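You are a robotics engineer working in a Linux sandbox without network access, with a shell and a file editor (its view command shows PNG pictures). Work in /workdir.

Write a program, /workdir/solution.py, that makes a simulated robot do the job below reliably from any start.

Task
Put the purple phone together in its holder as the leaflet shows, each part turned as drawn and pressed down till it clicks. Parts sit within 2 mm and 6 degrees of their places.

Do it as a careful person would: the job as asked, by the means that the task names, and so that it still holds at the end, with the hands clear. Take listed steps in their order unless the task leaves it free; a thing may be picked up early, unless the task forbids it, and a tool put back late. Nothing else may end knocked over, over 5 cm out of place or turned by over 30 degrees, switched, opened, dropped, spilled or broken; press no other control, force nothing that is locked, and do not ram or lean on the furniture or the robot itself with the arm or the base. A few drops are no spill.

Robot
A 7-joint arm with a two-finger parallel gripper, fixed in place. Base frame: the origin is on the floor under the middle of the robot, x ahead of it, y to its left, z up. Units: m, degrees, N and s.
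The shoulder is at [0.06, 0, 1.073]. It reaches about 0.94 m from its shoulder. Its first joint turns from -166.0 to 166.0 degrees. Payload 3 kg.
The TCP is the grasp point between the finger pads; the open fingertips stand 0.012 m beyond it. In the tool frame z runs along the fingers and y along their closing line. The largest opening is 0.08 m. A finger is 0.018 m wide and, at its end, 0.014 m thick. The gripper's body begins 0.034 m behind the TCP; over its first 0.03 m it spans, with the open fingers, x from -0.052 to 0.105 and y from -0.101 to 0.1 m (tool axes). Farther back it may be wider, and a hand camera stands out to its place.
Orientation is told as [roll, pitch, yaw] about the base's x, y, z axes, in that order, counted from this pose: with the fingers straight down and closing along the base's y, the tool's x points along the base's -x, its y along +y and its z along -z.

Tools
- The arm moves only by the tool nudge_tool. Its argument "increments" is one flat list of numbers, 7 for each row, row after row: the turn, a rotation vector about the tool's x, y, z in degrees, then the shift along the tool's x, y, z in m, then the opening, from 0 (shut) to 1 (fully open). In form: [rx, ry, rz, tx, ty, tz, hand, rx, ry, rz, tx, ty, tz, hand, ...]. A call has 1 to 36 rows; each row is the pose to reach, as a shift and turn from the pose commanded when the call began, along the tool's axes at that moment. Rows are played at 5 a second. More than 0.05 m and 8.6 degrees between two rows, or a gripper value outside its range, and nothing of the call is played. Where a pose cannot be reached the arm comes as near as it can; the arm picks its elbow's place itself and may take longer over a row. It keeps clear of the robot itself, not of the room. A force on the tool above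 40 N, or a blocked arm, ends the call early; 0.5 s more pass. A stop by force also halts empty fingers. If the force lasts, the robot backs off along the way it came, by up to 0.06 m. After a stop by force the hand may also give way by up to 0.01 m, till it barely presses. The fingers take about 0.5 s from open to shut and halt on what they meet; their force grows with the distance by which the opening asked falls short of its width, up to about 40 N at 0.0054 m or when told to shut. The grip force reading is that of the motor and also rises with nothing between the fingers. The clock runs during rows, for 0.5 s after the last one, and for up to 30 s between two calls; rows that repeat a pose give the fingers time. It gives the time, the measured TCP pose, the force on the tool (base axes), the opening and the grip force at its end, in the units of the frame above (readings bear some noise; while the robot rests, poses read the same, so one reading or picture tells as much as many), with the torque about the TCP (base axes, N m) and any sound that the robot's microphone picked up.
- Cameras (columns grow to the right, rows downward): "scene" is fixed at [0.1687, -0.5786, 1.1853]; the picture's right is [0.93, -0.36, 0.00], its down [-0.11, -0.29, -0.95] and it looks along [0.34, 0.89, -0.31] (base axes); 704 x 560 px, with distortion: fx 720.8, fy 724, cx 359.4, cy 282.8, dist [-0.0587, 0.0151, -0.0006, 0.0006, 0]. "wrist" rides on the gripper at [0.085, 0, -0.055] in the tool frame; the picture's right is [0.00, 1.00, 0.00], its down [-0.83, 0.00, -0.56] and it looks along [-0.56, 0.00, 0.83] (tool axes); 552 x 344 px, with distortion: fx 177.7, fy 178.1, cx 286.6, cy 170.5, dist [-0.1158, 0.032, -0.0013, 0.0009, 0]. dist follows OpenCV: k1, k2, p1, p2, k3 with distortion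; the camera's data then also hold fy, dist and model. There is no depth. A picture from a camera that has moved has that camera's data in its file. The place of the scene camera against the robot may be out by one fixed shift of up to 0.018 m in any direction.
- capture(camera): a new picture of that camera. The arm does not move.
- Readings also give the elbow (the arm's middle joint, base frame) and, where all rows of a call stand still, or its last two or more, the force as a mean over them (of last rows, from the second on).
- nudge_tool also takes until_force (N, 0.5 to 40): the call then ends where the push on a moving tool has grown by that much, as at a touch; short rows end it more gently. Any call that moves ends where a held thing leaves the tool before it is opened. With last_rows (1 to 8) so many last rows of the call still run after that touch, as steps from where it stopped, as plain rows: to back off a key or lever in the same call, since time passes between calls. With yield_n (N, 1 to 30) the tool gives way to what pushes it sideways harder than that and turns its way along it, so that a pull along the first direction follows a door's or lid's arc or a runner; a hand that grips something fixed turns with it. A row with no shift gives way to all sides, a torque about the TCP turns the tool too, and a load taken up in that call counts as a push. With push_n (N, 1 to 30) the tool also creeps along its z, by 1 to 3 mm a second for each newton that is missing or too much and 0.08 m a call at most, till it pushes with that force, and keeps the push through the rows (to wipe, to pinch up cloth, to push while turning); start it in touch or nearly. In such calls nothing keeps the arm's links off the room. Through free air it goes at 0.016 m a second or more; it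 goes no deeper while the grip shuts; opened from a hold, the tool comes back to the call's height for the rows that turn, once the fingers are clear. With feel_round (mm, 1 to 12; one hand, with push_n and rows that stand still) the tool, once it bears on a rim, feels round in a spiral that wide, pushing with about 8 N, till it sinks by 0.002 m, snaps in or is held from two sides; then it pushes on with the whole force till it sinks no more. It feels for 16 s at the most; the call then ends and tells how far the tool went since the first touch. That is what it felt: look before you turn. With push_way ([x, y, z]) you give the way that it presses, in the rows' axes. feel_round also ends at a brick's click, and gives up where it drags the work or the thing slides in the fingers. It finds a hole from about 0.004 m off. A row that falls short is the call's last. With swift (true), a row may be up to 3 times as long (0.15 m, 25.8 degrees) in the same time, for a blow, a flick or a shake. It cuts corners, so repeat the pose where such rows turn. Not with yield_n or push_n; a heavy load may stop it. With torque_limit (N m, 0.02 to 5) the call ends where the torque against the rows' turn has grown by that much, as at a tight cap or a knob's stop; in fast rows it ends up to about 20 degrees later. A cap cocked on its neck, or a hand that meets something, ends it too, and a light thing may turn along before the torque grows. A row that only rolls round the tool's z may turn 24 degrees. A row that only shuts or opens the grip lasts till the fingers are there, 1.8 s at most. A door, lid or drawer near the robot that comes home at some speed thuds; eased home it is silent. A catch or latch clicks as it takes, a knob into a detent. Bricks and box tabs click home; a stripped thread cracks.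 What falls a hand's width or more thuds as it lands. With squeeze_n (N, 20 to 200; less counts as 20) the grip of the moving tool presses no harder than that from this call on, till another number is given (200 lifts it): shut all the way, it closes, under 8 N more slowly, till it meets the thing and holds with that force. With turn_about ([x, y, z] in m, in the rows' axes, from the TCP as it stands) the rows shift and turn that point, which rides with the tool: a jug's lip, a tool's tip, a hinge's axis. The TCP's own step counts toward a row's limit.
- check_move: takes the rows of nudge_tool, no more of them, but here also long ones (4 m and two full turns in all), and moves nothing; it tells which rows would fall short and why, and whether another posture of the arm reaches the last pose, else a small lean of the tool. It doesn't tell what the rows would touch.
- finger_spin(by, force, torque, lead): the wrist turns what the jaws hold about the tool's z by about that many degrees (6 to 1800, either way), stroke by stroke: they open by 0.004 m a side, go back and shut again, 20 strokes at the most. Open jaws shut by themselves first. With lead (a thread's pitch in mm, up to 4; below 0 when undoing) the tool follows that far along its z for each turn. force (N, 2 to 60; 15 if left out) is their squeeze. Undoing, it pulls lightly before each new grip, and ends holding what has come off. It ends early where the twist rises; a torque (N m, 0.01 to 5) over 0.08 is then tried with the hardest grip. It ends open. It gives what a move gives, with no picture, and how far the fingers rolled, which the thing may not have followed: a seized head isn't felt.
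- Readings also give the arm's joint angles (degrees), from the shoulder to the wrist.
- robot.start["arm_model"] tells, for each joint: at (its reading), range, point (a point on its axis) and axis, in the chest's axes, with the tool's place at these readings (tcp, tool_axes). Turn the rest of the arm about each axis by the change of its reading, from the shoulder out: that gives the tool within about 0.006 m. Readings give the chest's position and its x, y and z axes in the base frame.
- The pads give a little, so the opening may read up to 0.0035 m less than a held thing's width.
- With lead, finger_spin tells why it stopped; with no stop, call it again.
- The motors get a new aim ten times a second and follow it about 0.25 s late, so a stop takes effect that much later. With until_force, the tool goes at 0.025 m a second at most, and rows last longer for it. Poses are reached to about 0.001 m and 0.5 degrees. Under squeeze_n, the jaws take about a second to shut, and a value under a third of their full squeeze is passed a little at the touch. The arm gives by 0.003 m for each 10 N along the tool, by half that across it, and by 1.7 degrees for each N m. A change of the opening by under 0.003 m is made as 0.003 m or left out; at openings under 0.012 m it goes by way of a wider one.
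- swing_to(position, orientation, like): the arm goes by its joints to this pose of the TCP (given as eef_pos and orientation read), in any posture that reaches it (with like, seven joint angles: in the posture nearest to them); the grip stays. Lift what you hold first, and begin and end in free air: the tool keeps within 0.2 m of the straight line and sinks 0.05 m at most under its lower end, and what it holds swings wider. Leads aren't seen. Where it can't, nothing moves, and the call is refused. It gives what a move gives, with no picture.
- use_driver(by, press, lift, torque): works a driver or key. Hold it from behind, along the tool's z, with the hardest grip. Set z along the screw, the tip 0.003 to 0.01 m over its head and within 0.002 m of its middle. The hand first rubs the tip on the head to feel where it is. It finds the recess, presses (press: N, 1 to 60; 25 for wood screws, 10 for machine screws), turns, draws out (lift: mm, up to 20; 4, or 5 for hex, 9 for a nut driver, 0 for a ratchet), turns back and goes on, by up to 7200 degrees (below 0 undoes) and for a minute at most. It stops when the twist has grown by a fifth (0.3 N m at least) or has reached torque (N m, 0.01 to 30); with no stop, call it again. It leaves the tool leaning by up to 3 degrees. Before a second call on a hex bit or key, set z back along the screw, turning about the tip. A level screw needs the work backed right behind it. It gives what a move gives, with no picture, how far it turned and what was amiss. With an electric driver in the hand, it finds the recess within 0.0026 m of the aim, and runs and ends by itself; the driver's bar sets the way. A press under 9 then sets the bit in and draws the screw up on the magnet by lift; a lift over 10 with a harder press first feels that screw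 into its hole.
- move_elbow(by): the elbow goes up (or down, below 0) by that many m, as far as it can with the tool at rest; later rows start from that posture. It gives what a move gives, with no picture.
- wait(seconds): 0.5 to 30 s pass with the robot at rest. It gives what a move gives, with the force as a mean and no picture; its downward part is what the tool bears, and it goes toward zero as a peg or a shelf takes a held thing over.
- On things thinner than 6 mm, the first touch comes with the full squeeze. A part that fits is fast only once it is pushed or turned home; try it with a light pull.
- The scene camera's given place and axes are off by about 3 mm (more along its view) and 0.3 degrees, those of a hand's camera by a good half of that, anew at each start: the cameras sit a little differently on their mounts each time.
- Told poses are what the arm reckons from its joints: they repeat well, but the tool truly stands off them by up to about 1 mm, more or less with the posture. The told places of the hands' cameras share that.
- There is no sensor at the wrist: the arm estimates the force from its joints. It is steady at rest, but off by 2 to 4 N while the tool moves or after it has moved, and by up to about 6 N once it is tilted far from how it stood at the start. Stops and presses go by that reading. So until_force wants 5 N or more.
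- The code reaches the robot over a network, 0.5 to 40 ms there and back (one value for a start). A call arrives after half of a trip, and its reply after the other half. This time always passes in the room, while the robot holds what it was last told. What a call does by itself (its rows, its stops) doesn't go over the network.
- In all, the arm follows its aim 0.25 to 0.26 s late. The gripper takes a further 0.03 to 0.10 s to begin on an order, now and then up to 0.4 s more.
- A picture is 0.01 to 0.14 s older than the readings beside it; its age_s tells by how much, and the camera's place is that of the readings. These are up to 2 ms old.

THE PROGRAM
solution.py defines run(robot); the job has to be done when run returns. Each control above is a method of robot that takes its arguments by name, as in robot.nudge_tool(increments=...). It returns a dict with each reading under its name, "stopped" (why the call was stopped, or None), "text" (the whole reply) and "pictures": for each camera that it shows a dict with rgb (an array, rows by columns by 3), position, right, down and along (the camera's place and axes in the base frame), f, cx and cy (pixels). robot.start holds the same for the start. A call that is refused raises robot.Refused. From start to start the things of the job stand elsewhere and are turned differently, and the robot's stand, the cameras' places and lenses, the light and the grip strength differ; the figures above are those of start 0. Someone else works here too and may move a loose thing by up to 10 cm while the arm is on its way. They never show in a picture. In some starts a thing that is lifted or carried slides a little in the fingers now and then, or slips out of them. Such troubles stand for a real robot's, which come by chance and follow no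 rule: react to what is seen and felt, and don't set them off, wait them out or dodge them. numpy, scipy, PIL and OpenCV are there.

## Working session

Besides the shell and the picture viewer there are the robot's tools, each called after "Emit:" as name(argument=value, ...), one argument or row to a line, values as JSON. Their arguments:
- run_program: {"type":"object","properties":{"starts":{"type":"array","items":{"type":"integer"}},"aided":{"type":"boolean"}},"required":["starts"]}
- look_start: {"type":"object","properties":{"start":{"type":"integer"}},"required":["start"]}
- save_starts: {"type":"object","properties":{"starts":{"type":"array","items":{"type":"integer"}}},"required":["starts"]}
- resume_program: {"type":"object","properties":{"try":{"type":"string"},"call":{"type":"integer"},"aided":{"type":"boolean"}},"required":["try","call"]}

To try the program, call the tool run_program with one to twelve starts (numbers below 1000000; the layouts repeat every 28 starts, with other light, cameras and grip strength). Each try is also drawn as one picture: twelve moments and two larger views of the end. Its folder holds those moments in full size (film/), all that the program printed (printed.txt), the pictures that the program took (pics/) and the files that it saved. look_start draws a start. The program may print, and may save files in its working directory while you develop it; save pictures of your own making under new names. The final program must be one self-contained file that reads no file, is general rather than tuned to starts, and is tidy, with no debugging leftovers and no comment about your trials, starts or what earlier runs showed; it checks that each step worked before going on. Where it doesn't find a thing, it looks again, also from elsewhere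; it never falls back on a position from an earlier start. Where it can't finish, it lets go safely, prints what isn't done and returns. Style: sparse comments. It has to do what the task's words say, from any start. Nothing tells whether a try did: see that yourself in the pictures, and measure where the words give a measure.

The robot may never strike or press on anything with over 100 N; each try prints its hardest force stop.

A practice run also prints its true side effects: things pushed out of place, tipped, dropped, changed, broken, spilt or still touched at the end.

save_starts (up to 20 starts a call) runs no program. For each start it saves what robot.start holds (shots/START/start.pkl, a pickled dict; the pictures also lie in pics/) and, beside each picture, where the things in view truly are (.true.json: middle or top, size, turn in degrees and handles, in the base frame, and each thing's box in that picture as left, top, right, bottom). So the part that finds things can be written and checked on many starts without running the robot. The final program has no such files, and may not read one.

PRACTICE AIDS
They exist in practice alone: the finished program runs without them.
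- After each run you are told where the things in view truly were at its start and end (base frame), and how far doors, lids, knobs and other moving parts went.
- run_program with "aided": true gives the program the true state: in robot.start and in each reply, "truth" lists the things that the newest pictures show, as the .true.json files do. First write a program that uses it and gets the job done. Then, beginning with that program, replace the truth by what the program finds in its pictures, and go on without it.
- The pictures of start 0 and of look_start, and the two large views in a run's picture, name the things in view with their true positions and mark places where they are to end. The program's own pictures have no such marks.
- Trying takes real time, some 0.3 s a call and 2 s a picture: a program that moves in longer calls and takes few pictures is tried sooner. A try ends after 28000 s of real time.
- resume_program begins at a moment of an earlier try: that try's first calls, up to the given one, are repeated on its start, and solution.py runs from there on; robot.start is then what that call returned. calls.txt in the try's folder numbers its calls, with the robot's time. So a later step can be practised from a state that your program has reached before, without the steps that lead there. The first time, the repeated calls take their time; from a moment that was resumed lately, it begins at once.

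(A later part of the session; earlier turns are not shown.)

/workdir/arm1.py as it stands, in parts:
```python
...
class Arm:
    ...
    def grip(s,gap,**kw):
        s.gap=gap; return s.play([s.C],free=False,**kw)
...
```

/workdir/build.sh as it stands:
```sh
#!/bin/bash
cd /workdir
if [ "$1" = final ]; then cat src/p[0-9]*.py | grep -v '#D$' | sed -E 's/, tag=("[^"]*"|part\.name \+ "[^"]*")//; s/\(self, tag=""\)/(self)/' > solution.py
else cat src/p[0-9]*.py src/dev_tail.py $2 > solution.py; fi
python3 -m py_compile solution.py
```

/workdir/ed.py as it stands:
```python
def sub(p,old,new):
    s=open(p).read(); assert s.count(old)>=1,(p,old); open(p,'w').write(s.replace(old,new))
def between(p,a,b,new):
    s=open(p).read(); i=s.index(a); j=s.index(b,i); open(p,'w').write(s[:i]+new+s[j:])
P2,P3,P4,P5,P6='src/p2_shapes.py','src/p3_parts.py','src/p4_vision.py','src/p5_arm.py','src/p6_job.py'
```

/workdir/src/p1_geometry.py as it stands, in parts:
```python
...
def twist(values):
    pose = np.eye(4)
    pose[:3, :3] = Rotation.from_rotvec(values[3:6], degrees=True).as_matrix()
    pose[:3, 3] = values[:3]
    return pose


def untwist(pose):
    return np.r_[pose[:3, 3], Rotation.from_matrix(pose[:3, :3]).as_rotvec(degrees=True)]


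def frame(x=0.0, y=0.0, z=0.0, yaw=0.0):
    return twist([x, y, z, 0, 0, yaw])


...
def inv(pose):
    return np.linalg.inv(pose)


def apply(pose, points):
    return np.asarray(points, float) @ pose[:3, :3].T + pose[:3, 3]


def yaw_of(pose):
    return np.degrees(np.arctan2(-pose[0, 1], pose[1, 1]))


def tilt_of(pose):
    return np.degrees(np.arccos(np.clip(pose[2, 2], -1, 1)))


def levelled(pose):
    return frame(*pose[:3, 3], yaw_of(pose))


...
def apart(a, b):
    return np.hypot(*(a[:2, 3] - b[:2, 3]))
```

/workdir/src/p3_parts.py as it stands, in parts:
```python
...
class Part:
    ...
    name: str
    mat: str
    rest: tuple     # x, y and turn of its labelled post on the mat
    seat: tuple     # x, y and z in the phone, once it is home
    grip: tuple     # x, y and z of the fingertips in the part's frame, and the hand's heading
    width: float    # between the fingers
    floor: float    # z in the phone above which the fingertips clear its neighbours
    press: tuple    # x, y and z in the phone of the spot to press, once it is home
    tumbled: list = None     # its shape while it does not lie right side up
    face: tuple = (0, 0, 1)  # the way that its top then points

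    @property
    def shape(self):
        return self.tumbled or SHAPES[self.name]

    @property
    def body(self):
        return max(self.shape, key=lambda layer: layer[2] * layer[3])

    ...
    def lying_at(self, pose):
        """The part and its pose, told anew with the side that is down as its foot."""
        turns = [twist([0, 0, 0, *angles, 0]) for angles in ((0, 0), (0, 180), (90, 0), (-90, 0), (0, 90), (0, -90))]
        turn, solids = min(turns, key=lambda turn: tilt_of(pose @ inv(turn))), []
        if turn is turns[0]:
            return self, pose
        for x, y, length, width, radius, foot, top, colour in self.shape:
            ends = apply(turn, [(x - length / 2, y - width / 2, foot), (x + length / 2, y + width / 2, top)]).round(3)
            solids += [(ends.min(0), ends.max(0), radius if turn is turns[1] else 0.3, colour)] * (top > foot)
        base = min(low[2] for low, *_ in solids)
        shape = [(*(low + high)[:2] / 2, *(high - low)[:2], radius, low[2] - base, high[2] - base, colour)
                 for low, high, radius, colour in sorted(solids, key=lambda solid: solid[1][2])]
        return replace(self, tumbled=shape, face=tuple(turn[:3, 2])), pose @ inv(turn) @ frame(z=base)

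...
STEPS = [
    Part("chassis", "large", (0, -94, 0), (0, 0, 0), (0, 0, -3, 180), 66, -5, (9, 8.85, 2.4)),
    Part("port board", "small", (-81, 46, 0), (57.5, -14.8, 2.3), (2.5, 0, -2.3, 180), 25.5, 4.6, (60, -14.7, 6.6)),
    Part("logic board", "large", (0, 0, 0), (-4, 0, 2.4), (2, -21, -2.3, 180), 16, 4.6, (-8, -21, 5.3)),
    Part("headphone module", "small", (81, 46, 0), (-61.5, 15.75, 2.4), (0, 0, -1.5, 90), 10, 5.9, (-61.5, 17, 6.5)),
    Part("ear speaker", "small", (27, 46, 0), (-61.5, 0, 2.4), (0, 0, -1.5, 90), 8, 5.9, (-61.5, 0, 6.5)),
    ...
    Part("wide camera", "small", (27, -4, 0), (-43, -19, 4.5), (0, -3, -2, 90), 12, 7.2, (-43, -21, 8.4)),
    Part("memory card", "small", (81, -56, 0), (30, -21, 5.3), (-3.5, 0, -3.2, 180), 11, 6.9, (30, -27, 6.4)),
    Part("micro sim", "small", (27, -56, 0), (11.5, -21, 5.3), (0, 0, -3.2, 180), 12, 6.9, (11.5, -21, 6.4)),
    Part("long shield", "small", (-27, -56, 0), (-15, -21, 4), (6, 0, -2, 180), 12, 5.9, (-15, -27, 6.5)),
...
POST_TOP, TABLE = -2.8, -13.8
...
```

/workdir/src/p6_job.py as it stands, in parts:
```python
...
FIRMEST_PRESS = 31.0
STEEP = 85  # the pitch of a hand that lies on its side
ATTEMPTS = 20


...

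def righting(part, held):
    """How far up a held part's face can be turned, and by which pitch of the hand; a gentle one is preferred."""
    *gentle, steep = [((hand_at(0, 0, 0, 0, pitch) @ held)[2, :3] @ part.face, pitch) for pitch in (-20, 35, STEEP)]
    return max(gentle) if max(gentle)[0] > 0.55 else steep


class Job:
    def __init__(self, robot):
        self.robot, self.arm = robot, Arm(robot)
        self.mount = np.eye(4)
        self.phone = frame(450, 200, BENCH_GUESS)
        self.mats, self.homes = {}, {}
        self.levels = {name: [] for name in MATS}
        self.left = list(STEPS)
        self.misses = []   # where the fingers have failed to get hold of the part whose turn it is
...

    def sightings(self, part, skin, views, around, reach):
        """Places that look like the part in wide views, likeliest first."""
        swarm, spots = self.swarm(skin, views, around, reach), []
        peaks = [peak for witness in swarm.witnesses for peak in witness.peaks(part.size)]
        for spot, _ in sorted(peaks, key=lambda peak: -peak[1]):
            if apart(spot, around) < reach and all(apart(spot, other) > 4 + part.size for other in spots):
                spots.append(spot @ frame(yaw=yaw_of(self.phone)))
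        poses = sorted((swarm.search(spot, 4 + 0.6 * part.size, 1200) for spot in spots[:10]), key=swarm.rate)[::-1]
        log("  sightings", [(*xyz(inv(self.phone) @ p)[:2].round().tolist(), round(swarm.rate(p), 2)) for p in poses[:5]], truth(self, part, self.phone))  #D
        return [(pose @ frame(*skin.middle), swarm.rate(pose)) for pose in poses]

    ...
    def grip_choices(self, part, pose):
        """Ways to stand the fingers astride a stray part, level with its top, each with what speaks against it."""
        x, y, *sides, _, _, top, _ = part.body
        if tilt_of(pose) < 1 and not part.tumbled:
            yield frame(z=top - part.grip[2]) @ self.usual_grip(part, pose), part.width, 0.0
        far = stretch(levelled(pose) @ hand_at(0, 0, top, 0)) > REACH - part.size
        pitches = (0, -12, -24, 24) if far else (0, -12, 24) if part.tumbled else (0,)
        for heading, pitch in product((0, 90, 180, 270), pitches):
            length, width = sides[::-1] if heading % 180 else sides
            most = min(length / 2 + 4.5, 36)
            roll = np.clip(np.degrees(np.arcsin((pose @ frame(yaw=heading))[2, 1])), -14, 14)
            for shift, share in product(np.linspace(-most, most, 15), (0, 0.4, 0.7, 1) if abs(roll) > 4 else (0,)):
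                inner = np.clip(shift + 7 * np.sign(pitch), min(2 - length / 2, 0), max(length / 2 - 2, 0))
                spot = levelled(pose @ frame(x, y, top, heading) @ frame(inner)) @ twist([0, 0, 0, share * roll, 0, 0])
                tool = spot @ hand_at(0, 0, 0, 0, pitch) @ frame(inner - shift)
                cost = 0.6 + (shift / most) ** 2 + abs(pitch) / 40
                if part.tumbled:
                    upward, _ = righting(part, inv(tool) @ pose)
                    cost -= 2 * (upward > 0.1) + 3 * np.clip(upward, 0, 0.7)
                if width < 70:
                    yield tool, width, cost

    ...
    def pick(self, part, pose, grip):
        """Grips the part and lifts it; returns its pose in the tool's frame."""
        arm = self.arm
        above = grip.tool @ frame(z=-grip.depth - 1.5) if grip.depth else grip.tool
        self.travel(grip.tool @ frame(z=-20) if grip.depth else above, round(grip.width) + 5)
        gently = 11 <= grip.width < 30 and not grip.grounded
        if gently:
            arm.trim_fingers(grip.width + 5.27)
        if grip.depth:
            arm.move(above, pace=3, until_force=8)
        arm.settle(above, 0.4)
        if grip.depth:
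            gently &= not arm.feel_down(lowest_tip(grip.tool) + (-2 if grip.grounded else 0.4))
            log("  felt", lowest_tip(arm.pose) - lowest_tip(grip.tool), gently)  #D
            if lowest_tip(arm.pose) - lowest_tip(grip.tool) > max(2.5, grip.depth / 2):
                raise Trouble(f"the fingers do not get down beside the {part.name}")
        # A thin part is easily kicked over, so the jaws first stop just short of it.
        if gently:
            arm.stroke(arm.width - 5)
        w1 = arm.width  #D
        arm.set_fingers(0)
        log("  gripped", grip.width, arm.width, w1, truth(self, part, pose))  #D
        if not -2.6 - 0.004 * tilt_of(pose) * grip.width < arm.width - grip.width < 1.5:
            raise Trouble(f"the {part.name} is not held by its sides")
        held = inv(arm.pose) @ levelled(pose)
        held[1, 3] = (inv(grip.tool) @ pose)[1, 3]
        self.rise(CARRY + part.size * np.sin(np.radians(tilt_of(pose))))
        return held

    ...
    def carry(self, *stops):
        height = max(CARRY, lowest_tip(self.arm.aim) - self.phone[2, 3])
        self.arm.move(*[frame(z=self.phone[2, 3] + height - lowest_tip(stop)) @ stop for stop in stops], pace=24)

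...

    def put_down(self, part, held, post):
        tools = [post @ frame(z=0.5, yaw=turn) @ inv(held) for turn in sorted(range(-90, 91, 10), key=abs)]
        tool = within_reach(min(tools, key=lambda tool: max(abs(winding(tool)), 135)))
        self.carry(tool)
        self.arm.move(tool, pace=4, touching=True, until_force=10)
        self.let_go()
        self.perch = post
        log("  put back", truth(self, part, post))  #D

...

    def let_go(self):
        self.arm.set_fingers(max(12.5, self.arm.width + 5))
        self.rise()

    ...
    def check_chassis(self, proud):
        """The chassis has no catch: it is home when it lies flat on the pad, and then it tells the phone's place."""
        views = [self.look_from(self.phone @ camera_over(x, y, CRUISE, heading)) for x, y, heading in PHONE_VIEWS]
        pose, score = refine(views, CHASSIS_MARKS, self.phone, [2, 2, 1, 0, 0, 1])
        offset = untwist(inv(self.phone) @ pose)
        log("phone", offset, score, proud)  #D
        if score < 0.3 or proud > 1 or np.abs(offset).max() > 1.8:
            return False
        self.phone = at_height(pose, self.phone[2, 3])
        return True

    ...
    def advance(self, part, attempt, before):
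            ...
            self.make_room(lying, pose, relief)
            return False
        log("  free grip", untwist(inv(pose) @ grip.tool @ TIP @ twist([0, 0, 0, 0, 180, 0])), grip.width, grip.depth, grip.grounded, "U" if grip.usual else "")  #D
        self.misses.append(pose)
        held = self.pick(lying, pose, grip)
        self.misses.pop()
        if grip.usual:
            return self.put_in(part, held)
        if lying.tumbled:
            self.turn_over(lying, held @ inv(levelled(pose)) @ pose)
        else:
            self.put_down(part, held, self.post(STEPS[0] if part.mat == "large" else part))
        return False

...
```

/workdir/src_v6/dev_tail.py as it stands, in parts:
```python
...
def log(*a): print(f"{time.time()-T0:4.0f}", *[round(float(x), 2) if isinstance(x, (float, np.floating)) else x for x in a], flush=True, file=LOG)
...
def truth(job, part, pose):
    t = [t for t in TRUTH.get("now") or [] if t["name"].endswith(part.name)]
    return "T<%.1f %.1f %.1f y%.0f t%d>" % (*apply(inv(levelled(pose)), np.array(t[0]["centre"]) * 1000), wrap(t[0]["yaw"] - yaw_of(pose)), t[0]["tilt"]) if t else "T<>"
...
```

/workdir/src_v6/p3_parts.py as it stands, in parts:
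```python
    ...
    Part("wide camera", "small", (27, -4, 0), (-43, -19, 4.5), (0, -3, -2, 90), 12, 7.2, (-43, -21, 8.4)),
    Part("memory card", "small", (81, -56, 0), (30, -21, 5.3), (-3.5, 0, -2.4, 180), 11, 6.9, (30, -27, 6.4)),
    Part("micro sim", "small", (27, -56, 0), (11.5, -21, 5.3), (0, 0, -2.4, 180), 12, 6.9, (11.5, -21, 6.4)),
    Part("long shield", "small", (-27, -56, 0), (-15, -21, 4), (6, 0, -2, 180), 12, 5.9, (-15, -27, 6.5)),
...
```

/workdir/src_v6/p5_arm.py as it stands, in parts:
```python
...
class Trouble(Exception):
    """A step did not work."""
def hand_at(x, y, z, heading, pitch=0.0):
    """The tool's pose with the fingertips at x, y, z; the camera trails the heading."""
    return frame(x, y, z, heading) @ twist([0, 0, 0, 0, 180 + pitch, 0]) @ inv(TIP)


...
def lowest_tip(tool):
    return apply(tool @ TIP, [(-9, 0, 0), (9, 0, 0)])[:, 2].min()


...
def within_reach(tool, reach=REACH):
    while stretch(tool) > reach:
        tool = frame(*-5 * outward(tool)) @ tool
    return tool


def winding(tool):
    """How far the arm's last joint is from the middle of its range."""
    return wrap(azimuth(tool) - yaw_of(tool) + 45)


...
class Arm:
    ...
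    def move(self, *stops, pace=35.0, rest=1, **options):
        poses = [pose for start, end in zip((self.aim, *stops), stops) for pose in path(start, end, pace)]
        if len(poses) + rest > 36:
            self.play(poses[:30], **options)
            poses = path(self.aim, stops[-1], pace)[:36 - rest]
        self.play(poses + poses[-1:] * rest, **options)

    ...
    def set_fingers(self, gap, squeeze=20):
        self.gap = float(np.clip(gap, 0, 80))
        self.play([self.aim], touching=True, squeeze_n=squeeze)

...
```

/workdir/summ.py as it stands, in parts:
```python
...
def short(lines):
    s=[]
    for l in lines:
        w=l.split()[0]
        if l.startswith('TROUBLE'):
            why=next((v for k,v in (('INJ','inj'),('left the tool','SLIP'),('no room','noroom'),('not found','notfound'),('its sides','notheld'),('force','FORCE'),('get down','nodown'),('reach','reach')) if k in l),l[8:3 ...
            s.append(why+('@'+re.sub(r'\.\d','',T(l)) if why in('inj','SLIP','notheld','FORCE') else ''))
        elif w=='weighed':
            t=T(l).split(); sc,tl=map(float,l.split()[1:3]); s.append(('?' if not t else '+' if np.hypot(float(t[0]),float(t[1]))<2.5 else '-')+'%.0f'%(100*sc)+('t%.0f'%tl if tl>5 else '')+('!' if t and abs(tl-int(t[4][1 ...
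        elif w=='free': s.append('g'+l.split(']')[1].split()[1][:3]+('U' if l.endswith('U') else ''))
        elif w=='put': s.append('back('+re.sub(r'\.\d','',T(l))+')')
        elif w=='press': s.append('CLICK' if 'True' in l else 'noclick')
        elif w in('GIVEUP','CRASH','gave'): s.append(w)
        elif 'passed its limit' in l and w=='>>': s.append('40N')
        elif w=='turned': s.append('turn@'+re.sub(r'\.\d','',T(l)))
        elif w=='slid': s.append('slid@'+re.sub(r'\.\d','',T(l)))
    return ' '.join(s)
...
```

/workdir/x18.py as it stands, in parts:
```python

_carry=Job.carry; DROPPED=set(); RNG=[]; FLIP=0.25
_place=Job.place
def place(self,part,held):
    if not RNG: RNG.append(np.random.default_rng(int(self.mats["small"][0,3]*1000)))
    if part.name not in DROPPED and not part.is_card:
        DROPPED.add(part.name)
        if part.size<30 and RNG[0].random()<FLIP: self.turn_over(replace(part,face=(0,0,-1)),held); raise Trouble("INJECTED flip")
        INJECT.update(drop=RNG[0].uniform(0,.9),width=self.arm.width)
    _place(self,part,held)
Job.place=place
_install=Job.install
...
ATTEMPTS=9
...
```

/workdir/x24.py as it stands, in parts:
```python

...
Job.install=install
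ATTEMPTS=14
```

```bash
cd /workdir; for s in 1 3 5 7 10 11; do echo == $s; grep "TRIAL memory" runs/060_start$s/log.txt | awk '{printf "%s:%s/%s/%s/%s ", $4,$6,$7,$8,$9}' | cut -c1-1300; echo; done
```

```text
== 1
A:-1.0/0/1/0 A:-1.0/0/1/0 A:-1.0/0/0/0 A:-1.6/0/15/0 A:-1.0/0/0/0 B:-1.3/0/8/0 B:-1.0/0/5/0 B:-0.9/0/4/0 B:-0.9/0/0/0 B:-0.9/0/0/0 A:-1.3/0/6/0 A:-1.4/0/7/0 A:-1.4/0/11/0 A:-1.4/0/7/0 A:-1.4/0/7/0 B:-0.9/0/4/0 B:-0.9/0/5/0 B:-0.9/0/1/0 B:-0.9/0/0/0 B:-0.9/0/4/0 A:-1.3/0/6/0 A:-1.4/0/7/0 A:-1.0/0/0/0 A:-1.0/0/1/0 A:-1.4/0/9/0 B:-0.9/0/1/0 B:-0.9/0/5/0 B:-0.9/0/1/0 B:-0.9/0/5/0 B:-1.2/0/5/0 A:-1.4/0/8/0 A:-1.3/0/6/0 A:-1.4/0/11/0 A:-1.0/0/1/0 A:-1.0/0/1/0 B:-1.3/0/7/0 B:-0.9/0/1/0 B:-0.9/0/4/0 B:-0.9/0/0/0 B:-2.9/0/5/1 A:1.1/1/1/1 B:-2.9/0/1/1 B:-2.9/0/1/1 B:-2.9/0/1/1 B:-2.9/0/0/1 B:-2.9/0/0/1 A:1.1/0/1/1 B:-2.9/0/1/1 B:-2.9/0/1/1 B:-2.9/0/1/1 B:-2.9/0/1/1 B:-2.9/0/1/1 A:1.0/0/1/1 B:-3.0/0/1/1 B:-3.0/0/1/1 B:-3.1/1/1/1 B:-3.1/0/1/1 B:-3.1/0/1/1 

== 3
A:-1.3/0/6/0 A:-1.4/0/6/0 A:-1.1/0/5/0 A:-1.1/0/0/0 A:-1.5/0/12/0 B:-1.3/0/7/0 B:-1.0/0/0/0 B:-1.0/0/0/0 B:-1.0/0/1/0 B:-1.0/0/1/0 A:-1.1/0/1/0 A:-1.5/0/8/0 A:-1.1/0/1/0 A:-1.4/0/5/0 A:-1.1/0/0/0 B:-1.0/0/4/0 B:-1.0/0/1/0 B:-1.0/0/0/0 B:-1.2/0/5/0 B:-1.0/0/0/0 A:-1.1/0/4/0 A:-1.1/0/1/0 A:-1.1/0/5/0 A:-1.1/0/0/0 A:-1.1/0/0/0 B:-1.0/0/5/0 B:-1.0/0/1/0 B:-1.0/0/5/0 B:-1.0/0/0/0 B:-1.0/0/1/0 A:-3.3/0/31/5 A:-1.4/4/4/4 A:-1.6/2/2/3 A:-2.5/1/2/1 A:-2.8/2/2/3 B:-4.5/3/2/2 A:-2.8/2/2/3 A:-3.2/2/2/3 A:-3.2/2/2/3 A:-3.2/2/2/3 A:-3.2/2/2/3 B:-4.5/2/2/2 A:-3.1/2/2/3 A:-3.2/2/2/3 A:-3.2/2/2/3 A:-3.2/2/2/3 A:-3.2/2/2/3 B:-4.5/2/2/2 A:-3.2/2/2/3 A:-3.2/2/2/3 A:-3.2/2/2/3 A:-3.1/2/2/3 A:-3.2/2/2/3 B:-4.5/2/2/2 

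== 5
A:-1.1/0/1/0 A:-1.5/0/7/0 A:-0.9/0/1/0 A:-1.1/0/1/0 A:-1.5/0/8/0 B:-1.0/0/1/0 B:-1.9/26/18/0 B:-1.0/0/4/0 B:-1.0/0/0/0 B:-1.0/0/0/0 A:-1.1/0/1/0 A:-1.1/0/1/0 A:-1.1/0/0/0 A:-1.1/0/1/0 A:-1.1/0/0/0 B:-1.0/0/1/0 B:-1.0/0/0/0 B:-1.0/0/0/0 B:-1.0/0/1/0 B:-1.0/0/0/0 A:-1.1/0/1/0 A:-1.1/0/1/0 A:-1.5/0/6/0 A:-1.5/0/6/0 A:-1.1/0/1/0 B:-1.0/0/1/0 B:-1.0/0/0/0 B:-1.0/0/0/0 B:-1.0/0/0/0 B:-1.0/0/0/0 A:-1.5/0/10/0 A:-1.5/0/7/0 A:-1.1/0/1/0 A:-1.1/0/1/0 A:-1.1/0/0/0 B:-1.0/0/0/0 B:-1.0/0/3/0 B:-1.0/0/1/0 B:-1.0/0/0/0 B:-1.0/0/4/0 A:-1.5/0/6/0 A:-1.5/0/6/0 A:-1.1/0/1/0 A:-1.1/0/0/0 A:-1.5/0/7/0 B:-1.0/0/1/0 B:-0.8/0/1/0 B:-1.0/0/0/0 B:-1.0/0/0/0 B:-1.0/0/0/0 A:-1.5/0/5/0 A:-1.5/0/6/0 A:-1.5/0/8/0 A:-1.5/0/7/0 A:-1.1/0/0/0 B:-3.1/0/8/3 B:-2.8/1/1/1 B:-2.8/1/1/1 B:-2.9/1/1/1 B:-4.4/0/0/0 A:0.2/0/0/0 B:-4.2/0/0/0 B:-4.2/0/0/0 B:-4.4/1/1/1 B:-4.2/0/1/0 B:-4.4/0/0/0 

== 7
B:-1.0/0/1/0 B:-1.0/0/1/0 B:-1.0/0/4/0 B:-1.0/0/1/0 B:-1.0/1/1/0 A:-1.0/0/0/0 A:-1.4/0/6/0 A:-1.0/0/1/0 A:-1.0/0/1/0 A:-1.4/0/7/0 B:-1.0/0/1/0 B:-1.0/0/4/0 B:-1.0/0/3/0 B:-1.0/0/1/0 B:-1.4/0/5/0 A:-1.4/0/6/0 A:-1.0/0/0/0 A:-1.4/0/0/0 A:-1.4/0/7/0 A:-1.0/0/1/0 B:-1.4/0/5/3 B:-3.4/1/1/1 B:-3.4/1/1/1 B:-3.4/1/1/1 B:-3.0/1/1/1 A:-0.6/1/1/1 B:-4.2/1/1/1 B:-3.8/1/1/1 B:-3.8/1/1/1 B:-3.8/1/1/1 B:-4.2/1/1/0 A:0.2/0/0/0 B:-4.6/1/1/1 B:-4.2/1/1/1 B:-3.8/1/1/1 B:-4.2/0/0/0 B:-4.2/0/0/0 A:0.2/0/0/0 B:-4.6/0/0/0 B:-4.6/0/0/0 B:-3.8/1/1/1 B:-4.2/1/1/1 B:-4.2/1/1/1 A:-0.6/0/0/0 B:-4.2/1/1/1 B:-3.8/0/0/0 B:-4.2/0/0/0 B:-4.2/0/1/0 B:-4.2/0/0/0 A:-0.2/0/0/0 

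== 10
B:-1.0/0/3/0 B:-1.0/0/0/0 B:-1.0/0/4/0 B:-1.0/0/2/0 B:-1.0/0/4/0 A:-1.2/0/0/0 A:-1.0/0/2/0 A:-1.2/0/1/0 A:-1.4/0/8/0 A:-1.0/0/1/0 B:-1.0/0/0/0 B:-1.0/0/4/0 B:-1.4/0/8/0 B:-1.0/0/0/0 B:-1.4/0/9/0 A:-1.2/0/0/0 A:-1.0/0/0/0 A:-1.4/0/7/0 A:-1.0/0/0/0 A:-1.4/0/8/0 B:-1.0/0/4/0 B:-1.4/0/12/0 B:-1.0/0/4/0 B:-1.0/0/3/0 B:-1.0/0/0/0 A:-1.0/0/1/0 A:-1.4/0/5/0 A:-1.0/0/1/0 A:-1.4/0/7/0 A:-1.6/0/12/0 B:-0.2/0/3/0 B:-3.4/0/1/1 B:-2.6/0/1/0 B:-3.4/0/1/2 B:-3.4/1/1/2 A:2.2/1/1/1 B:-1.8/1/1/1 B:-1.8/1/1/1 B:-1.8/1/1/1 B:-1.8/1/1/1 B:-1.8/1/1/1 A:2.2/1/1/1 B:-1.8/1/1/1 B:-1.8/1/1/1 B:-1.8/1/1/1 B:-3.4/1/1/2 B:-2.2/2/2/1 A:0.6/1/1/1 B:-2.8/1/1/0 B:-1.6/2/2/2 B:-1.6/2/2/2 B:-3.4/1/1/2 B:-2.2/1/1/1 A:2.6/2/2/2 

== 11
A:-1.0/0/1/0 A:-1.0/0/0/0 A:-1.0/0/1/0 A:-1.5/0/10/0 A:-1.0/0/0/0 B:-1.0/0/1/0 B:-1.0/0/0/0 B:-1.0/0/5/0 B:-1.0/0/0/0 B:-1.0/0/4/0 A:-1.0/0/1/0 A:-1.5/0/9/0 A:-1.5/0/9/0 A:-1.0/0/0/0 A:-1.0/0/1/0 B:-1.0/0/1/0 B:-1.0/0/0/0 B:-1.0/0/0/0 B:-1.2/0/8/0 B:-1.2/0/5/0 A:-1.0/0/0/0 A:-1.0/0/1/0 A:-1.5/0/5/0 A:-1.0/0/0/0 A:-1.5/0/10/0 B:-1.0/0/4/0 B:-1.0/0/0/0 B:-1.0/0/0/0 B:-1.0/0/4/0 B:-1.0/0/0/0 A:-1.0/0/0/0 A:-1.5/0/9/0 A:-1.0/0/0/0 A:-1.5/0/12/0 A:-1.3/0/0/0 B:-1.2/0/8/0 B:-1.0/0/0/0 B:-1.0/0/0/0 B:-1.0/0/1/0 B:-1.0/0/4/0 A:-1.0/0/1/0 A:-1.0/0/0/0 A:-1.0/0/0/0 A:-1.0/0/1/0 A:-3.2/0/3/1 B:-4.5/2/2/2 A:-3.2/2/3/3 A:-3.2/3/3/3 A:-3.2/2/3/3 A:-3.2/3/3/3 A:-3.2/2/3/3 B:-4.5/2/2/2 A:-3.2/2/2/3 A:-3.2/2/3/3 A:-3.2/2/3/3 A:-3.2/3/3/3 A:-3.2/3/3/3 B:-4.5/2/2/2 
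```

```bash
cd /workdir
python3 - <<'E'
from ed import *
sub(P3,"(-3.5, 0, -3.2, 180)","(-3.5, 0, -2.4, 180)")
sub(P3,"(0, 0, -3.2, 180), 12","(0, 0, -2.4, 180), 12")
sub(P3,"""    tumbled: list = None     # its shape while it does not lie right side up
    face: tuple = (0, 0, 1)  # the way that its top then points
""","""    tumbled: list = None        # its shape while it does not lie right side up
    upright: tuple = (0,) * 6   # its own frame as seen from that shape's
""")
sub(P3,"return replace(self, tumbled=shape, face=tuple(turn[:3, 2])), pose @ inv(turn) @ frame(z=base)",
"""upright = frame(z=-base) @ turn
        return replace(self, tumbled=shape, upright=tuple(untwist(upright))), pose @ inv(upright)""")
between(P6,"def righting(","class Job:",'''def righting(held):
    """The pitch of the hand at which to let a part go so that it ends face up, and how far up its face then points."""
    def upward(pitch):
        return (hand_at(0, 0, 0, 0, pitch) @ held)[2, 2]

    for pitches, enough in ((range(-20, 28), LEVEL_ENOUGH), ((-20, 35), 0.55), ((STEEP,), -2)):
        pitch = max(pitches, key=upward)
        if upward(pitch) > enough:
            return pitch, upward(pitch)


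def squared(part, held):
    """A part's pose in the tool's frame once the jaws have centred it and turned its sides to their own."""
    middle = frame(*part.body[:2], (part.body[5] + part.body[6]) / 2)
    sides = np.r_[held[:3, :3].T, -held[:3, :3].T]
    turn, _ = Rotation.align_vectors([(0, 1, 0)], [sides[sides[:, 1].argmax()]])
    x, _, z = (held @ middle)[:3, 3]
    return twist([x, 0, z, *(turn * Rotation.from_matrix(held[:3, :3])).as_rotvec(degrees=True)]) @ inv(middle)


def lowered(part, held, tool, spot, ground):
    """The tool, shifted to hold the part just over a spot, and to keep the fingers off the ground."""
    corners = apply(tool @ held, np.r_[part.footprint, part.footprint + (0, 0, part.body[6])])
    x, y, _ = spot[:3, 3] - apply(tool @ held, (0, 0, part.body[6] / 2))
    return frame(x, y, max(spot[2, 3] + 0.5 - corners[:, 2].min(), ground + 1 - lowest_tip(tool))) @ tool


''')
sub(P6,"STEEP = 85  # the pitch of a hand that lies on its side\n","STEEP = 85          # the pitch of a hand that lies on its side\nLEVEL_ENOUGH = 0.9  # the cosine of a tilt from which a part settles on its post\n")
sub(P6,"""                if part.tumbled:
                    upward, _ = righting(part, inv(tool) @ pose)
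                    cost -= 2 * (upward > 0.1) + 3 * np.clip(upward, 0, 0.7)
""","""                if awry:
                    _, upward = righting(inv(tool) @ pose @ twist(part.upright))
                    cost -= 2 * (upward > 0.1) + 3 * max(upward, 0) + (upward > LEVEL_ENOUGH)
""")
sub(P6,"""        pitches = (0, -12, -24, 24) if far else (0, -12, 24) if part.tumbled else (0,)
""","""        awry = tilt_of(pose @ twist(part.upright)) > 25
        pitches = (0, -12, -24, 24) if far else (0, -15, 24) if awry else (0,)
""")
sub(P6,"""        held = inv(arm.pose) @ levelled(pose)
        held[1, 3] = (inv(grip.tool) @ pose)[1, 3]
""","""        held = squared(part, inv(arm.pose) @ pose) @ twist(part.upright)
""")
between(P6,"    def put_down(self","    def let_go",'''    def put_down(self, part, held, pitch):
        """Puts a part on its post, or on the large post that has room for any, to be gripped anew."""
        post = self.post(STEPS[0] if part.mat == "large" else part)
        tool = hand_at(0, 0, 0, yaw_of(post @ inv(held)), pitch)
        turn = min(sorted(range(-180, 180, 10), key=abs),
                   key=lambda turn: max(abs(winding(frame(*post[:3, 3], turn) @ tool)), 135))
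        tool = within_reach(lowered(part, held, frame(yaw=turn) @ tool, post, post[2, 3] - 8))
        self.carry(tool)
        self.arm.move(tool, pace=4, touching=True, until_force=10)
        self.let_go()
        self.perch = post @ frame(yaw=turn)
        log("  put back", pitch, truth(self, part, self.perch))  #D

    def turn_over(self, part, held, pitch):
        """Sets a tumbled part down leaning so that it falls face up, or lets it roll out of a hand on its side."""
        spot = self.mats["small"] @ frame(-65, 21, -8) if part.is_card else self.phone @ frame(45, -112, TABLE)
        if pitch == STEEP:
            upright, tipped, low = (spot @ hand_at(0, 0, z, 160, p) for z, p in ((70, 0), (90, STEEP), (56, STEEP)))
        else:
            low = lowered(part, held, spot @ hand_at(0, 0, 0, 90, pitch), spot @ frame(z=1), spot[2, 3])
            upright, tipped = spot @ hand_at(0, 0, 45, 90), frame(z=30) @ low
        self.carry(upright)
        self.arm.move(upright, tipped)
        try:
            self.arm.move(low, pace=5, touching=True, until_force=10)
            self.arm.set_fingers(self.arm.width + 12)
        finally:
            self.arm.move(tipped, upright, pace=15)
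        log("  turned over", pitch, truth(self, part, self.phone))  #D

''')
between(P6,"        if lying.tumbled:\n            self.turn_over","        return False\n\n    def install",'''        pitch, upward = righting(held)
        (self.put_down if upward > LEVEL_ENOUGH and pitch < 30 else self.turn_over)(part, held, pitch)
''')
sub(P6,"if apart(spot, around) < reach and all(","if apart(spot, around) < reach and self.on_bench(spot) and all(")
sub(P6,'''    def sightings(self''','''    def on_bench(self, spot):
        """Whether a spot is in this kit's part of the table, short of the leaflet and of the other kits."""
        x, y, _ = (inv(self.phone) @ spot)[:3, 3]
        return x > -370 and y < 220

    def sightings(self''')
sub(P6,"ATTEMPTS = 20","ATTEMPTS = 36")
for f in('x18.py','x24.py'): sub(f,"self.turn_over(replace(part,face=(0,0,-1)),held)","self.turn_over(part,held,STEEP)")
E
grep -n "apart(spot, around)" src/p6_job.py; sed -n '/def advance/,/def install/p' src/p6_job.py
```

```text
264:            if apart(spot, around) < reach and self.on_bench(spot) and all(apart(spot, other) > 4 + part.size for other in spots):
    def advance(self, part, attempt, before):
        """Brings the part a step nearer to its place from wherever it lies; tells whether it is home."""
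        perch, self.perch = self.perch, None
        standing = None if perch is None else self.find_on_post(part, perch)
        lying, pose = self.hunt(part) if standing is None else (part, standing)
        if not self.earlier:
            for view in before:
                view.hide(lying.shape, pose)
            self.earlier = before
        if standing is not None and stretch(tool := self.usual_grip(part, pose)) <= FULL_REACH:
            return self.put_in(part, self.pick(part, pose, Grip(tool, part.width)))
        relief = self.relief()
        grip = self.free_grip(lying, pose, relief, 0.7 * min(max(attempt - 1, 0), 3))
        seated = not lying.tumbled and apart(pose, self.seat(part)) < 1.2 and tilt_of(pose) < 8
        if seated and (attempt % 3 == 1 or grip is None):
            return self.press(part)
        if grip is None:
            self.make_room(lying, pose, relief)
            return False
        log("  free grip", untwist(inv(pose) @ grip.tool @ TIP @ twist([0, 0, 0, 0, 180, 0])), grip.width, grip.depth, grip.grounded, "U" if grip.usual else "")  #D
        self.misses.append(pose)
        held = self.pick(lying, pose, grip)
        self.misses.pop()
        if grip.usual:
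            return self.put_in(part, held)
        pitch, upward = righting(held)
        (self.put_down if upward > LEVEL_ENOUGH and pitch < 30 else self.turn_over)(part, held, pitch)
        return False

    def install(self, part):
```

```bash
cd /workdir; python3 - <<'E'
from ed import *
sub(P6,"LEVEL_ENOUGH = 0.9  # the cosine of a tilt from which a part settles on its post\n","POST_PITCHES = range(-19, 28)  # those at which it clears the parts on the other posts\n")
sub(P6,"STEEP = 85          # the pitch","STEEP = 85                     # the pitch")
sub(P6,"def righting(held):","def righting(part, held):")
sub(P6,"((range(-20, 28), LEVEL_ENOUGH), ((-20, 35), 0.55), ((STEEP,), -2))","((POST_PITCHES, 0.5 if part.is_card else 0.9), ((-20, 35), 0.55), ((STEEP,), -2))")
sub(P6,"""                    _, upward = righting(inv(tool) @ pose @ twist(part.upright))
                    cost -= 2 * (upward > 0.1) + 3 * max(upward, 0) + (upward > LEVEL_ENOUGH)
""","""                    release, upward = righting(part, inv(tool) @ pose @ twist(part.upright))
                    cost -= 2 * (upward > 0.1) + 3 * max(upward, 0) + (release in POST_PITCHES)
""")
sub(P6,"""        pitch, upward = righting(held)
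        (self.put_down if upward > LEVEL_ENOUGH and pitch < 30 else self.turn_over)(part, held, pitch)
""","""        pitch, _ = righting(part, held)
        (self.put_down if pitch in POST_PITCHES else self.turn_over)(part, held, pitch)
""")
sub(P6,"frame(-65, 21, -8)","frame(-65, 21)")
sub(P6,"""        for spot, _ in sorted(peaks, key=lambda peak: -peak[1]):
            if apart(spot, around) < reach and self.on_bench(spot) and all(apart(spot, other) > 4 + part.size for other in spots):
""","""        for spot, _ in sorted(peaks, key=lambda peak: -peak[1]):
            fresh = all(apart(spot, other) > 4 + part.size for other in spots)
            if fresh and apart(spot, around) < reach and self.on_bench(spot):
""")
sub(P6,"""Grips the part and lifts it; returns its pose in the tool's frame.""","""Grips the part and lifts it; returns the pose of its own frame in the tool's.""")
sub('summ.py',"s.append('turn@'","s.append('turn'+l.split()[2]+'@'")
sub('summ.py',"s.append('back('","s.append('back'+l.split()[2]+'('")
E
cat > x25.py <<'E'

_adv = Job.advance; PT={}
def adv(s, part, *a):
    PT.setdefault(part.name,time.time())
    if time.time() - T0 > 1700: log("  GIVEUP"); raise s.robot.Refused("dev time cap")
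    return _adv(s, part, *a)
Job.advance = adv
_inspect = Job.inspect; NI={}
def insp(s, part, *a):
    t=[t for t in TRUTH.get("now") or [] if t["name"].endswith(part.name)]
    r=_inspect(s, part, *a); NI[part.name]=0 if r[0]>0.5 else NI.get(part.name,0)+1
    if NI[part.name]>9: raise GiveUp("lost")
    return r
Job.inspect = insp
class GiveUp(Exception): pass
_inst2=Job.install
def inst2(s,part):
    try: _inst2(s,part)
    except GiveUp:
        log("  GIVEUP lost", truth(s,part,s.phone)); s.let_go()
        if part.name in("chassis","logic board"): raise Trouble("lost")
Job.install=inst2
E
sed -i 's/^ATTEMPTS=14/ATTEMPTS=16/' x24.py; cat x24.py x25.py > tmp/x.py; ./build.sh dev tmp/x.py
```

```text
(no output)
```

Emit:
run_program(
  starts=[5,6,7,8,9,10],
  aided=true,
)

```text
start 5: the program ran to its end; ended at 2132 s after 1237 calls; force stops 2, the hardest at 40 N; side effects: none; picture: runs/061_start5/film.png
truly, at the start (base frame, m): phone chassis middle [0.05, 0.674, 0.755], turned -32.0 degrees; logic board middle [0.099, 0.754, 0.753], turned -32.0 degrees; port board middle [0.353, 0.502, 0.753], turned -45.0 degrees; selfie camera middle [0.391, 0.463, 0.753], turned -45.0 degrees; ear speaker middle [0.428, 0.425, 0.753], turned -45.0 degrees; headphone module middle [0.466, 0.386, 0.753], turned -45.0 degrees; speaker block middle [0.317, 0.467, 0.754], turned -45.0 degrees; coin motor middle [0.355, 0.428, 0.753], turned -45.0 degrees; wide camera middle [0.393, 0.39, 0.753], turned -45.0 degrees; zoom camera middle [0.431, 0.351, 0.753], turned -45.0 degrees; square shield middle [0.28, 0.43, 0.752], turned -45.0 degrees; long shield middle [0.318, 0.392, 0.752], turned -45.0 degrees; micro sim middle [0.356, 0.353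, 0.751], turned -45.0 degrees; memory card middle [0.394, 0.315, 0.751], turned -45.0 degrees; link board middle [0.243, 0.394, 0.752], turned -45.0 degrees; pouch battery middle [0.416, 0.526, 0.753], turned -45.0 degrees
truly, at the end (base frame, m): phone chassis middle [0.258, 0.625, 0.758], turned -45.0 degrees; logic board middle [0.255, 0.628, 0.758], turned -45.0 degrees; port board middle [0.288, 0.574, 0.758], turned -44.0 degrees; selfie camera middle [0.203, 0.658, 0.758], turned -134.0 degrees; ear speaker middle [0.215, 0.669, 0.758], turned -45.0 degrees; headphone module middle [0.226, 0.68, 0.758], turned -45.0 degrees; speaker block middle [0.305, 0.59, 0.759], turned -46.0 degrees; coin motor middle [0.209, 0.518, 0.745], turned -10.0 degrees; wide camera middle [0.214, 0.642, 0.76], turned 135.0 degrees; zoom camera middle [0.226, 0.654, 0.76], turned -45.0 degrees; square shield middle [0.24, 0.668, 0.759], turned -45.0 degrees; long shield middle [0.318, 0.392, 0.752], turned -45.0 degrees; micro sim middle [0.356, 0.353, 0.751], turned -45.0 degrees; memory card middle [0.274, 0.49, 0.74], turned -45.0 degrees; link board middle [0.243, 0.394, 0.752], turned -45.0 degrees; pouch battery middle [0.416, 0.526, 0.753], turned -46.0 degrees
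Stopped: dev time cap. Not fitted: micro sim, long shield, link board, pouch battery, antenna cover, charging coil, back shell, camera bezel.

start 6: the program ran to its end; ended at 2316 s after 1372 calls; force stops 1, the hardest at 40 N; side effects: none; picture: runs/061_start6/film.png
truly, at the start (base frame, m): phone chassis middle [0.02, 0.676, 0.755], turned -45.0 degrees; logic board middle [0.087, 0.742, 0.753], turned -45.0 degrees; port board middle [0.379, 0.507, 0.753], turned -45.0 degrees; selfie camera middle [0.417, 0.469, 0.753], turned -45.0 degrees; ear speaker middle [0.455, 0.431, 0.753], turned -45.0 degrees; headphone module middle [0.494, 0.393, 0.753], turned -45.0 degrees; speaker block middle [0.344, 0.471, 0.754], turned -45.0 degrees; coin motor middle [0.382, 0.433, 0.753], turned -45.0 degrees; wide camera middle [0.42, 0.395, 0.753], turned -45.0 degrees; zoom camera middle [0.459, 0.357, 0.753], turned -45.0 degrees; square shield middle [0.307, 0.434, 0.752], turned -45.0 degrees; long shield middle [0.345, 0.396, 0.752], turned -45.0 degrees; micro sim middle [0.384, 0.358, 0.751], turned -45.0 degrees; memory card middle [0.422, 0.32, 0.751], turned -45.0 degrees; link board middle [0.27, 0.397, 0.752], turned -45.0 degrees; pouch battery middle [0.442, 0.532, 0.753], turned -45.0 degrees
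truly, at the end (base frame, m): phone chassis middle [0.258, 0.626, 0.758], turned -45.0 degrees; logic board middle [0.255, 0.629, 0.758], turned -45.0 degrees; port board middle [0.289, 0.575, 0.758], turned -45.0 degrees; selfie camera middle [0.203, 0.658, 0.758], turned 45.0 degrees; ear speaker middle [0.215, 0.669, 0.758], turned -45.0 degrees; headphone module middle [0.226, 0.681, 0.758], turned -45.0 degrees; speaker block middle [0.305, 0.591, 0.759], turned -44.0 degrees; coin motor middle [0.316, 0.602, 0.758], turned -48.0 degrees; wide camera middle [0.214, 0.643, 0.76], turned -135.0 degrees; zoom camera middle [0.226, 0.654, 0.76], turned 45.0 degrees; square shield middle [0.24, 0.668, 0.759], turned 135.0 degrees; long shield middle [0.346, 0.396, 0.752], turned -45.0 degrees; micro sim middle [0.384, 0.358, 0.751], turned -45.0 degrees; memory card middle [0.384, 0.467, 0.743], turned 33.0 degrees; link board middle [0.271, 0.397, 0.752], turned -45.0 degrees; pouch battery middle [0.442, 0.531, 0.753], turned -45.0 degrees
Stopped: dev time cap. Not fitted: memory card, micro sim, long shield, link board, pouch battery, antenna cover, charging coil, back shell, camera bezel.

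start 7: the program ran to its end; ended at 2155 s after 1247 calls; force stops 0; side effects: none; picture: runs/061_start7/film.png
truly, at the start (base frame, m): phone chassis middle [0.062, 0.706, 0.755], turned -50.0 degrees; logic board middle [0.134, 0.766, 0.753], turned -50.0 degrees; port board middle [0.439, 0.504, 0.753], turned -47.0 degrees; selfie camera middle [0.476, 0.464, 0.753], turned -47.0 degrees; ear speaker middle [0.513, 0.424, 0.753], turned -47.0 degrees; headphone module middle [0.549, 0.385, 0.753], turned -47.0 degrees; speaker block middle [0.403, 0.47, 0.754], turned -47.0 degrees; coin motor middle [0.439, 0.43, 0.753], turned -47.0 degrees; wide camera middle [0.476, 0.39, 0.753], turned -47.0 degrees; zoom camera middle [0.513, 0.351, 0.753], turned -47.0 degrees; square shield middle [0.364, 0.434, 0.752], turned -47.0 degrees; long shield middle [0.401, 0.395, 0.752], turned -47.0 degrees; micro sim middle [0.438, 0.355, 0.751], turned -47.0 degrees; memory card middle [0.474, 0.315, 0.751], turned -47.0 degrees; link board middle [0.326, 0.399, 0.752], turned -47.0 degrees; pouch battery middle [0.503, 0.526, 0.753], turned -47.0 degrees
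truly, at the end (base frame, m): phone chassis middle [0.329, 0.626, 0.758], turned -45.0 degrees; logic board middle [0.326, 0.628, 0.758], turned -45.0 degrees; port board middle [0.359, 0.575, 0.758], turned -45.0 degrees; selfie camera middle [0.274, 0.658, 0.758], turned 45.0 degrees; ear speaker middle [0.285, 0.669, 0.758], turned -45.0 degrees; headphone module middle [0.296, 0.68, 0.758], turned -46.0 degrees; speaker block middle [0.376, 0.591, 0.759], turned -45.0 degrees; coin motor middle [0.386, 0.602, 0.758], turned -46.0 degrees; wide camera middle [0.285, 0.642, 0.76], turned -136.0 degrees; zoom camera middle [0.296, 0.654, 0.76], turned -45.0 degrees; square shield middle [0.31, 0.668, 0.759], turned 135.0 degrees; long shield middle [0.401, 0.395, 0.752], turned -47.0 degrees; micro sim middle [0.36, 0.509, 0.74], turned -46.0 degrees; memory card middle [0.293, 0.461, 0.74], turned -48.0 degrees; link board middle [0.326, 0.399, 0.752], turned -47.0 degrees; pouch battery middle [0.503, 0.526, 0.753], turned -47.0 degrees
Stopped: dev time cap. Not fitted: micro sim, long shield, link board, pouch battery, antenna cover, charging coil, back shell, camera bezel.

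start 8: the program ran to its end; ended at 2676 s after 1763 calls; force stops 2, the hardest at 40 N; side effects: none; picture: runs/061_start8/film.png
truly, at the start (base frame, m): phone chassis middle [0.004, 0.651, 0.755], turned -36.0 degrees; logic board middle [0.058, 0.728, 0.753], turned -36.0 degrees; port board middle [0.352, 0.505, 0.753], turned -54.0 degrees; selfie camera middle [0.384, 0.461, 0.753], turned -54.0 degrees; ear speaker middle [0.416, 0.418, 0.753], turned -54.0 degrees; headphone module middle [0.448, 0.374, 0.753], turned -54.0 degrees; speaker block middle [0.312, 0.475, 0.754], turned -54.0 degrees; coin motor middle [0.344, 0.431, 0.753], turned -54.0 degrees; wide camera middle [0.376, 0.388, 0.753], turned -54.0 degrees; zoom camera middle [0.408, 0.345, 0.753], turned -54.0 degrees; square shield middle [0.27, 0.444, 0.752], turned -54.0 degrees; long shield middle [0.302, 0.4, 0.752], turned -54.0 degrees; micro sim middle [0.334, 0.357, 0.751], turned -54.0 degrees; memory card middle [0.366, 0.314, 0.751], turned -54.0 degrees; link board middle [0.228, 0.413, 0.752], turned -54.0 degrees; pouch battery middle [0.418, 0.52, 0.753], turned -54.0 degrees
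truly, at the end (base frame, m): phone chassis middle [0.222, 0.59, 0.758], turned -45.0 degrees; back shell middle [0.222, 0.59, 0.761], turned -45.0 degrees; camera bezel middle [0.184, 0.613, 0.764], turned -45.0 degrees; large parts rest middle [0.057, 0.726, 0.748], turned -36.0 degrees; phone leaflet middle [0.342, 0.824, 0.873], turned -45.0 degrees; small parts rest middle [0.364, 0.41, 0.748], turned -54.0 degrees; port cover middle [-0.011, 0.909, 0.754], turned 45.0 degrees; power bank top middle [-0.091, 0.868, 0.756], turned -45.0 degrees; plus plate middle [-0.151, 0.808, 0.752], turned -45.0 degrees

start 9: the program ran to its end; ended at 1728 s after 1066 calls; force stops 3, the hardest at 40 N; side effects: none; picture: runs/061_start9/film.png
truly, at the start (base frame, m): phone chassis middle [0.009, 0.674, 0.755], turned -46.0 degrees; logic board middle [0.077, 0.739, 0.753], turned -46.0 degrees; port board middle [0.374, 0.49, 0.753], turned -50.0 degrees; selfie camera middle [0.409, 0.449, 0.753], turned -50.0 degrees; ear speaker middle [0.444, 0.408, 0.753], turned -50.0 degrees; headphone module middle [0.479, 0.367, 0.753], turned -50.0 degrees; speaker block middle [0.336, 0.458, 0.754], turned -50.0 degrees; coin motor middle [0.371, 0.417, 0.753], turned -50.0 degrees; wide camera middle [0.406, 0.375, 0.753], turned -50.0 degrees; zoom camera middle [0.441, 0.334, 0.753], turned -50.0 degrees; square shield middle [0.296, 0.424, 0.752], turned -50.0 degrees; long shield middle [0.331, 0.383, 0.752], turned -50.0 degrees; micro sim middle [0.366, 0.342, 0.751], turned -50.0 degrees; memory card middle [0.401, 0.301, 0.751], turned -50.0 degrees; link board middle [0.257, 0.39, 0.752], turned -50.0 degrees; pouch battery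 middle [0.439, 0.51, 0.753], turned -50.0 degrees
truly, at the end (base frame, m): phone chassis middle [0.258, 0.626, 0.758], turned -45.0 degrees; logic board middle [0.255, 0.628, 0.758], turned -45.0 degrees; port board middle [0.288, 0.575, 0.758], turned -45.0 degrees; ear speaker middle [0.214, 0.669, 0.758], turned -45.0 degrees; headphone module middle [0.226, 0.68, 0.758], turned -44.0 degrees; speaker block middle [0.305, 0.591, 0.759], turned 133.0 degrees; coin motor middle [0.316, 0.602, 0.758], turned -45.0 degrees; wide camera middle [0.214, 0.642, 0.76], turned -45.0 degrees; zoom camera middle [0.225, 0.654, 0.76], turned -46.0 degrees; square shield middle [0.239, 0.668, 0.759], turned -45.0 degrees; long shield middle [0.333, 0.384, 0.752], turned -49.0 degrees; micro sim middle [0.368, 0.343, 0.751], turned -49.0 degrees; memory card middle [0.308, 0.482, 0.74], turned 42.0 degrees; link board middle [0.259, 0.391, 0.752], turned -50.0 degrees; pouch battery middle [0.44, 0.511, 0.753], turned -49.0 degrees; charging coil middle [0.51, 0.429, 0.752], turned -49.0 degrees
Stopped: dev time cap. Not fitted: memory card, micro sim, long shield, link board, pouch battery, antenna cover, charging coil, back shell, camera bezel.

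start 10: the program ran to its end; ended at 2639 s after 1745 calls; force stops 0; side effects: none; picture: runs/061_start10/film.png
truly, at the start (base frame, m): phone chassis middle [0.477, 0.511, 0.755], turned -93.0 degrees; logic board middle [0.571, 0.507, 0.753], turned -93.0 degrees; port board middle [0.639, 0.173, 0.753], turned -85.0 degrees; selfie camera middle [0.643, 0.119, 0.753], turned -85.0 degrees; ear speaker middle [0.648, 0.065, 0.753], turned -85.0 degrees; headphone module middle [0.653, 0.011, 0.753], turned -85.0 degrees; speaker block middle [0.589, 0.168, 0.754], turned -85.0 degrees; coin motor middle [0.593, 0.114, 0.753], turned -85.0 degrees; wide camera middle [0.598, 0.061, 0.753], turned -85.0 degrees; zoom camera middle [0.603, 0.007, 0.753], turned -85.0 degrees; square shield middle [0.537, 0.164, 0.752], turned -85.0 degrees; long shield middle [0.542, 0.11, 0.752], turned -85.0 degrees; micro sim middle [0.546, 0.056, 0.751], turned -85.0 degrees; memory card middle [0.551, 0.002, 0.751], turned -85.0 degrees; link board middle [0.485, 0.159, 0.752], turned -85.0 degrees; pouch battery middle [0.703, 0.151, 0.753], turned -85.0 degrees
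truly, at the end (base frame, m): phone chassis middle [0.625, 0.31, 0.758], turned -90.0 degrees; back shell middle [0.625, 0.31, 0.761], turned -90.0 degrees; camera bezel middle [0.494, 0.052, 0.752], turned 5.0 degrees; small parts rest middle [0.6, 0.087, 0.748], turned -85.0 degrees
Stopped: dev time cap. Not fitted: camera bezel.
```

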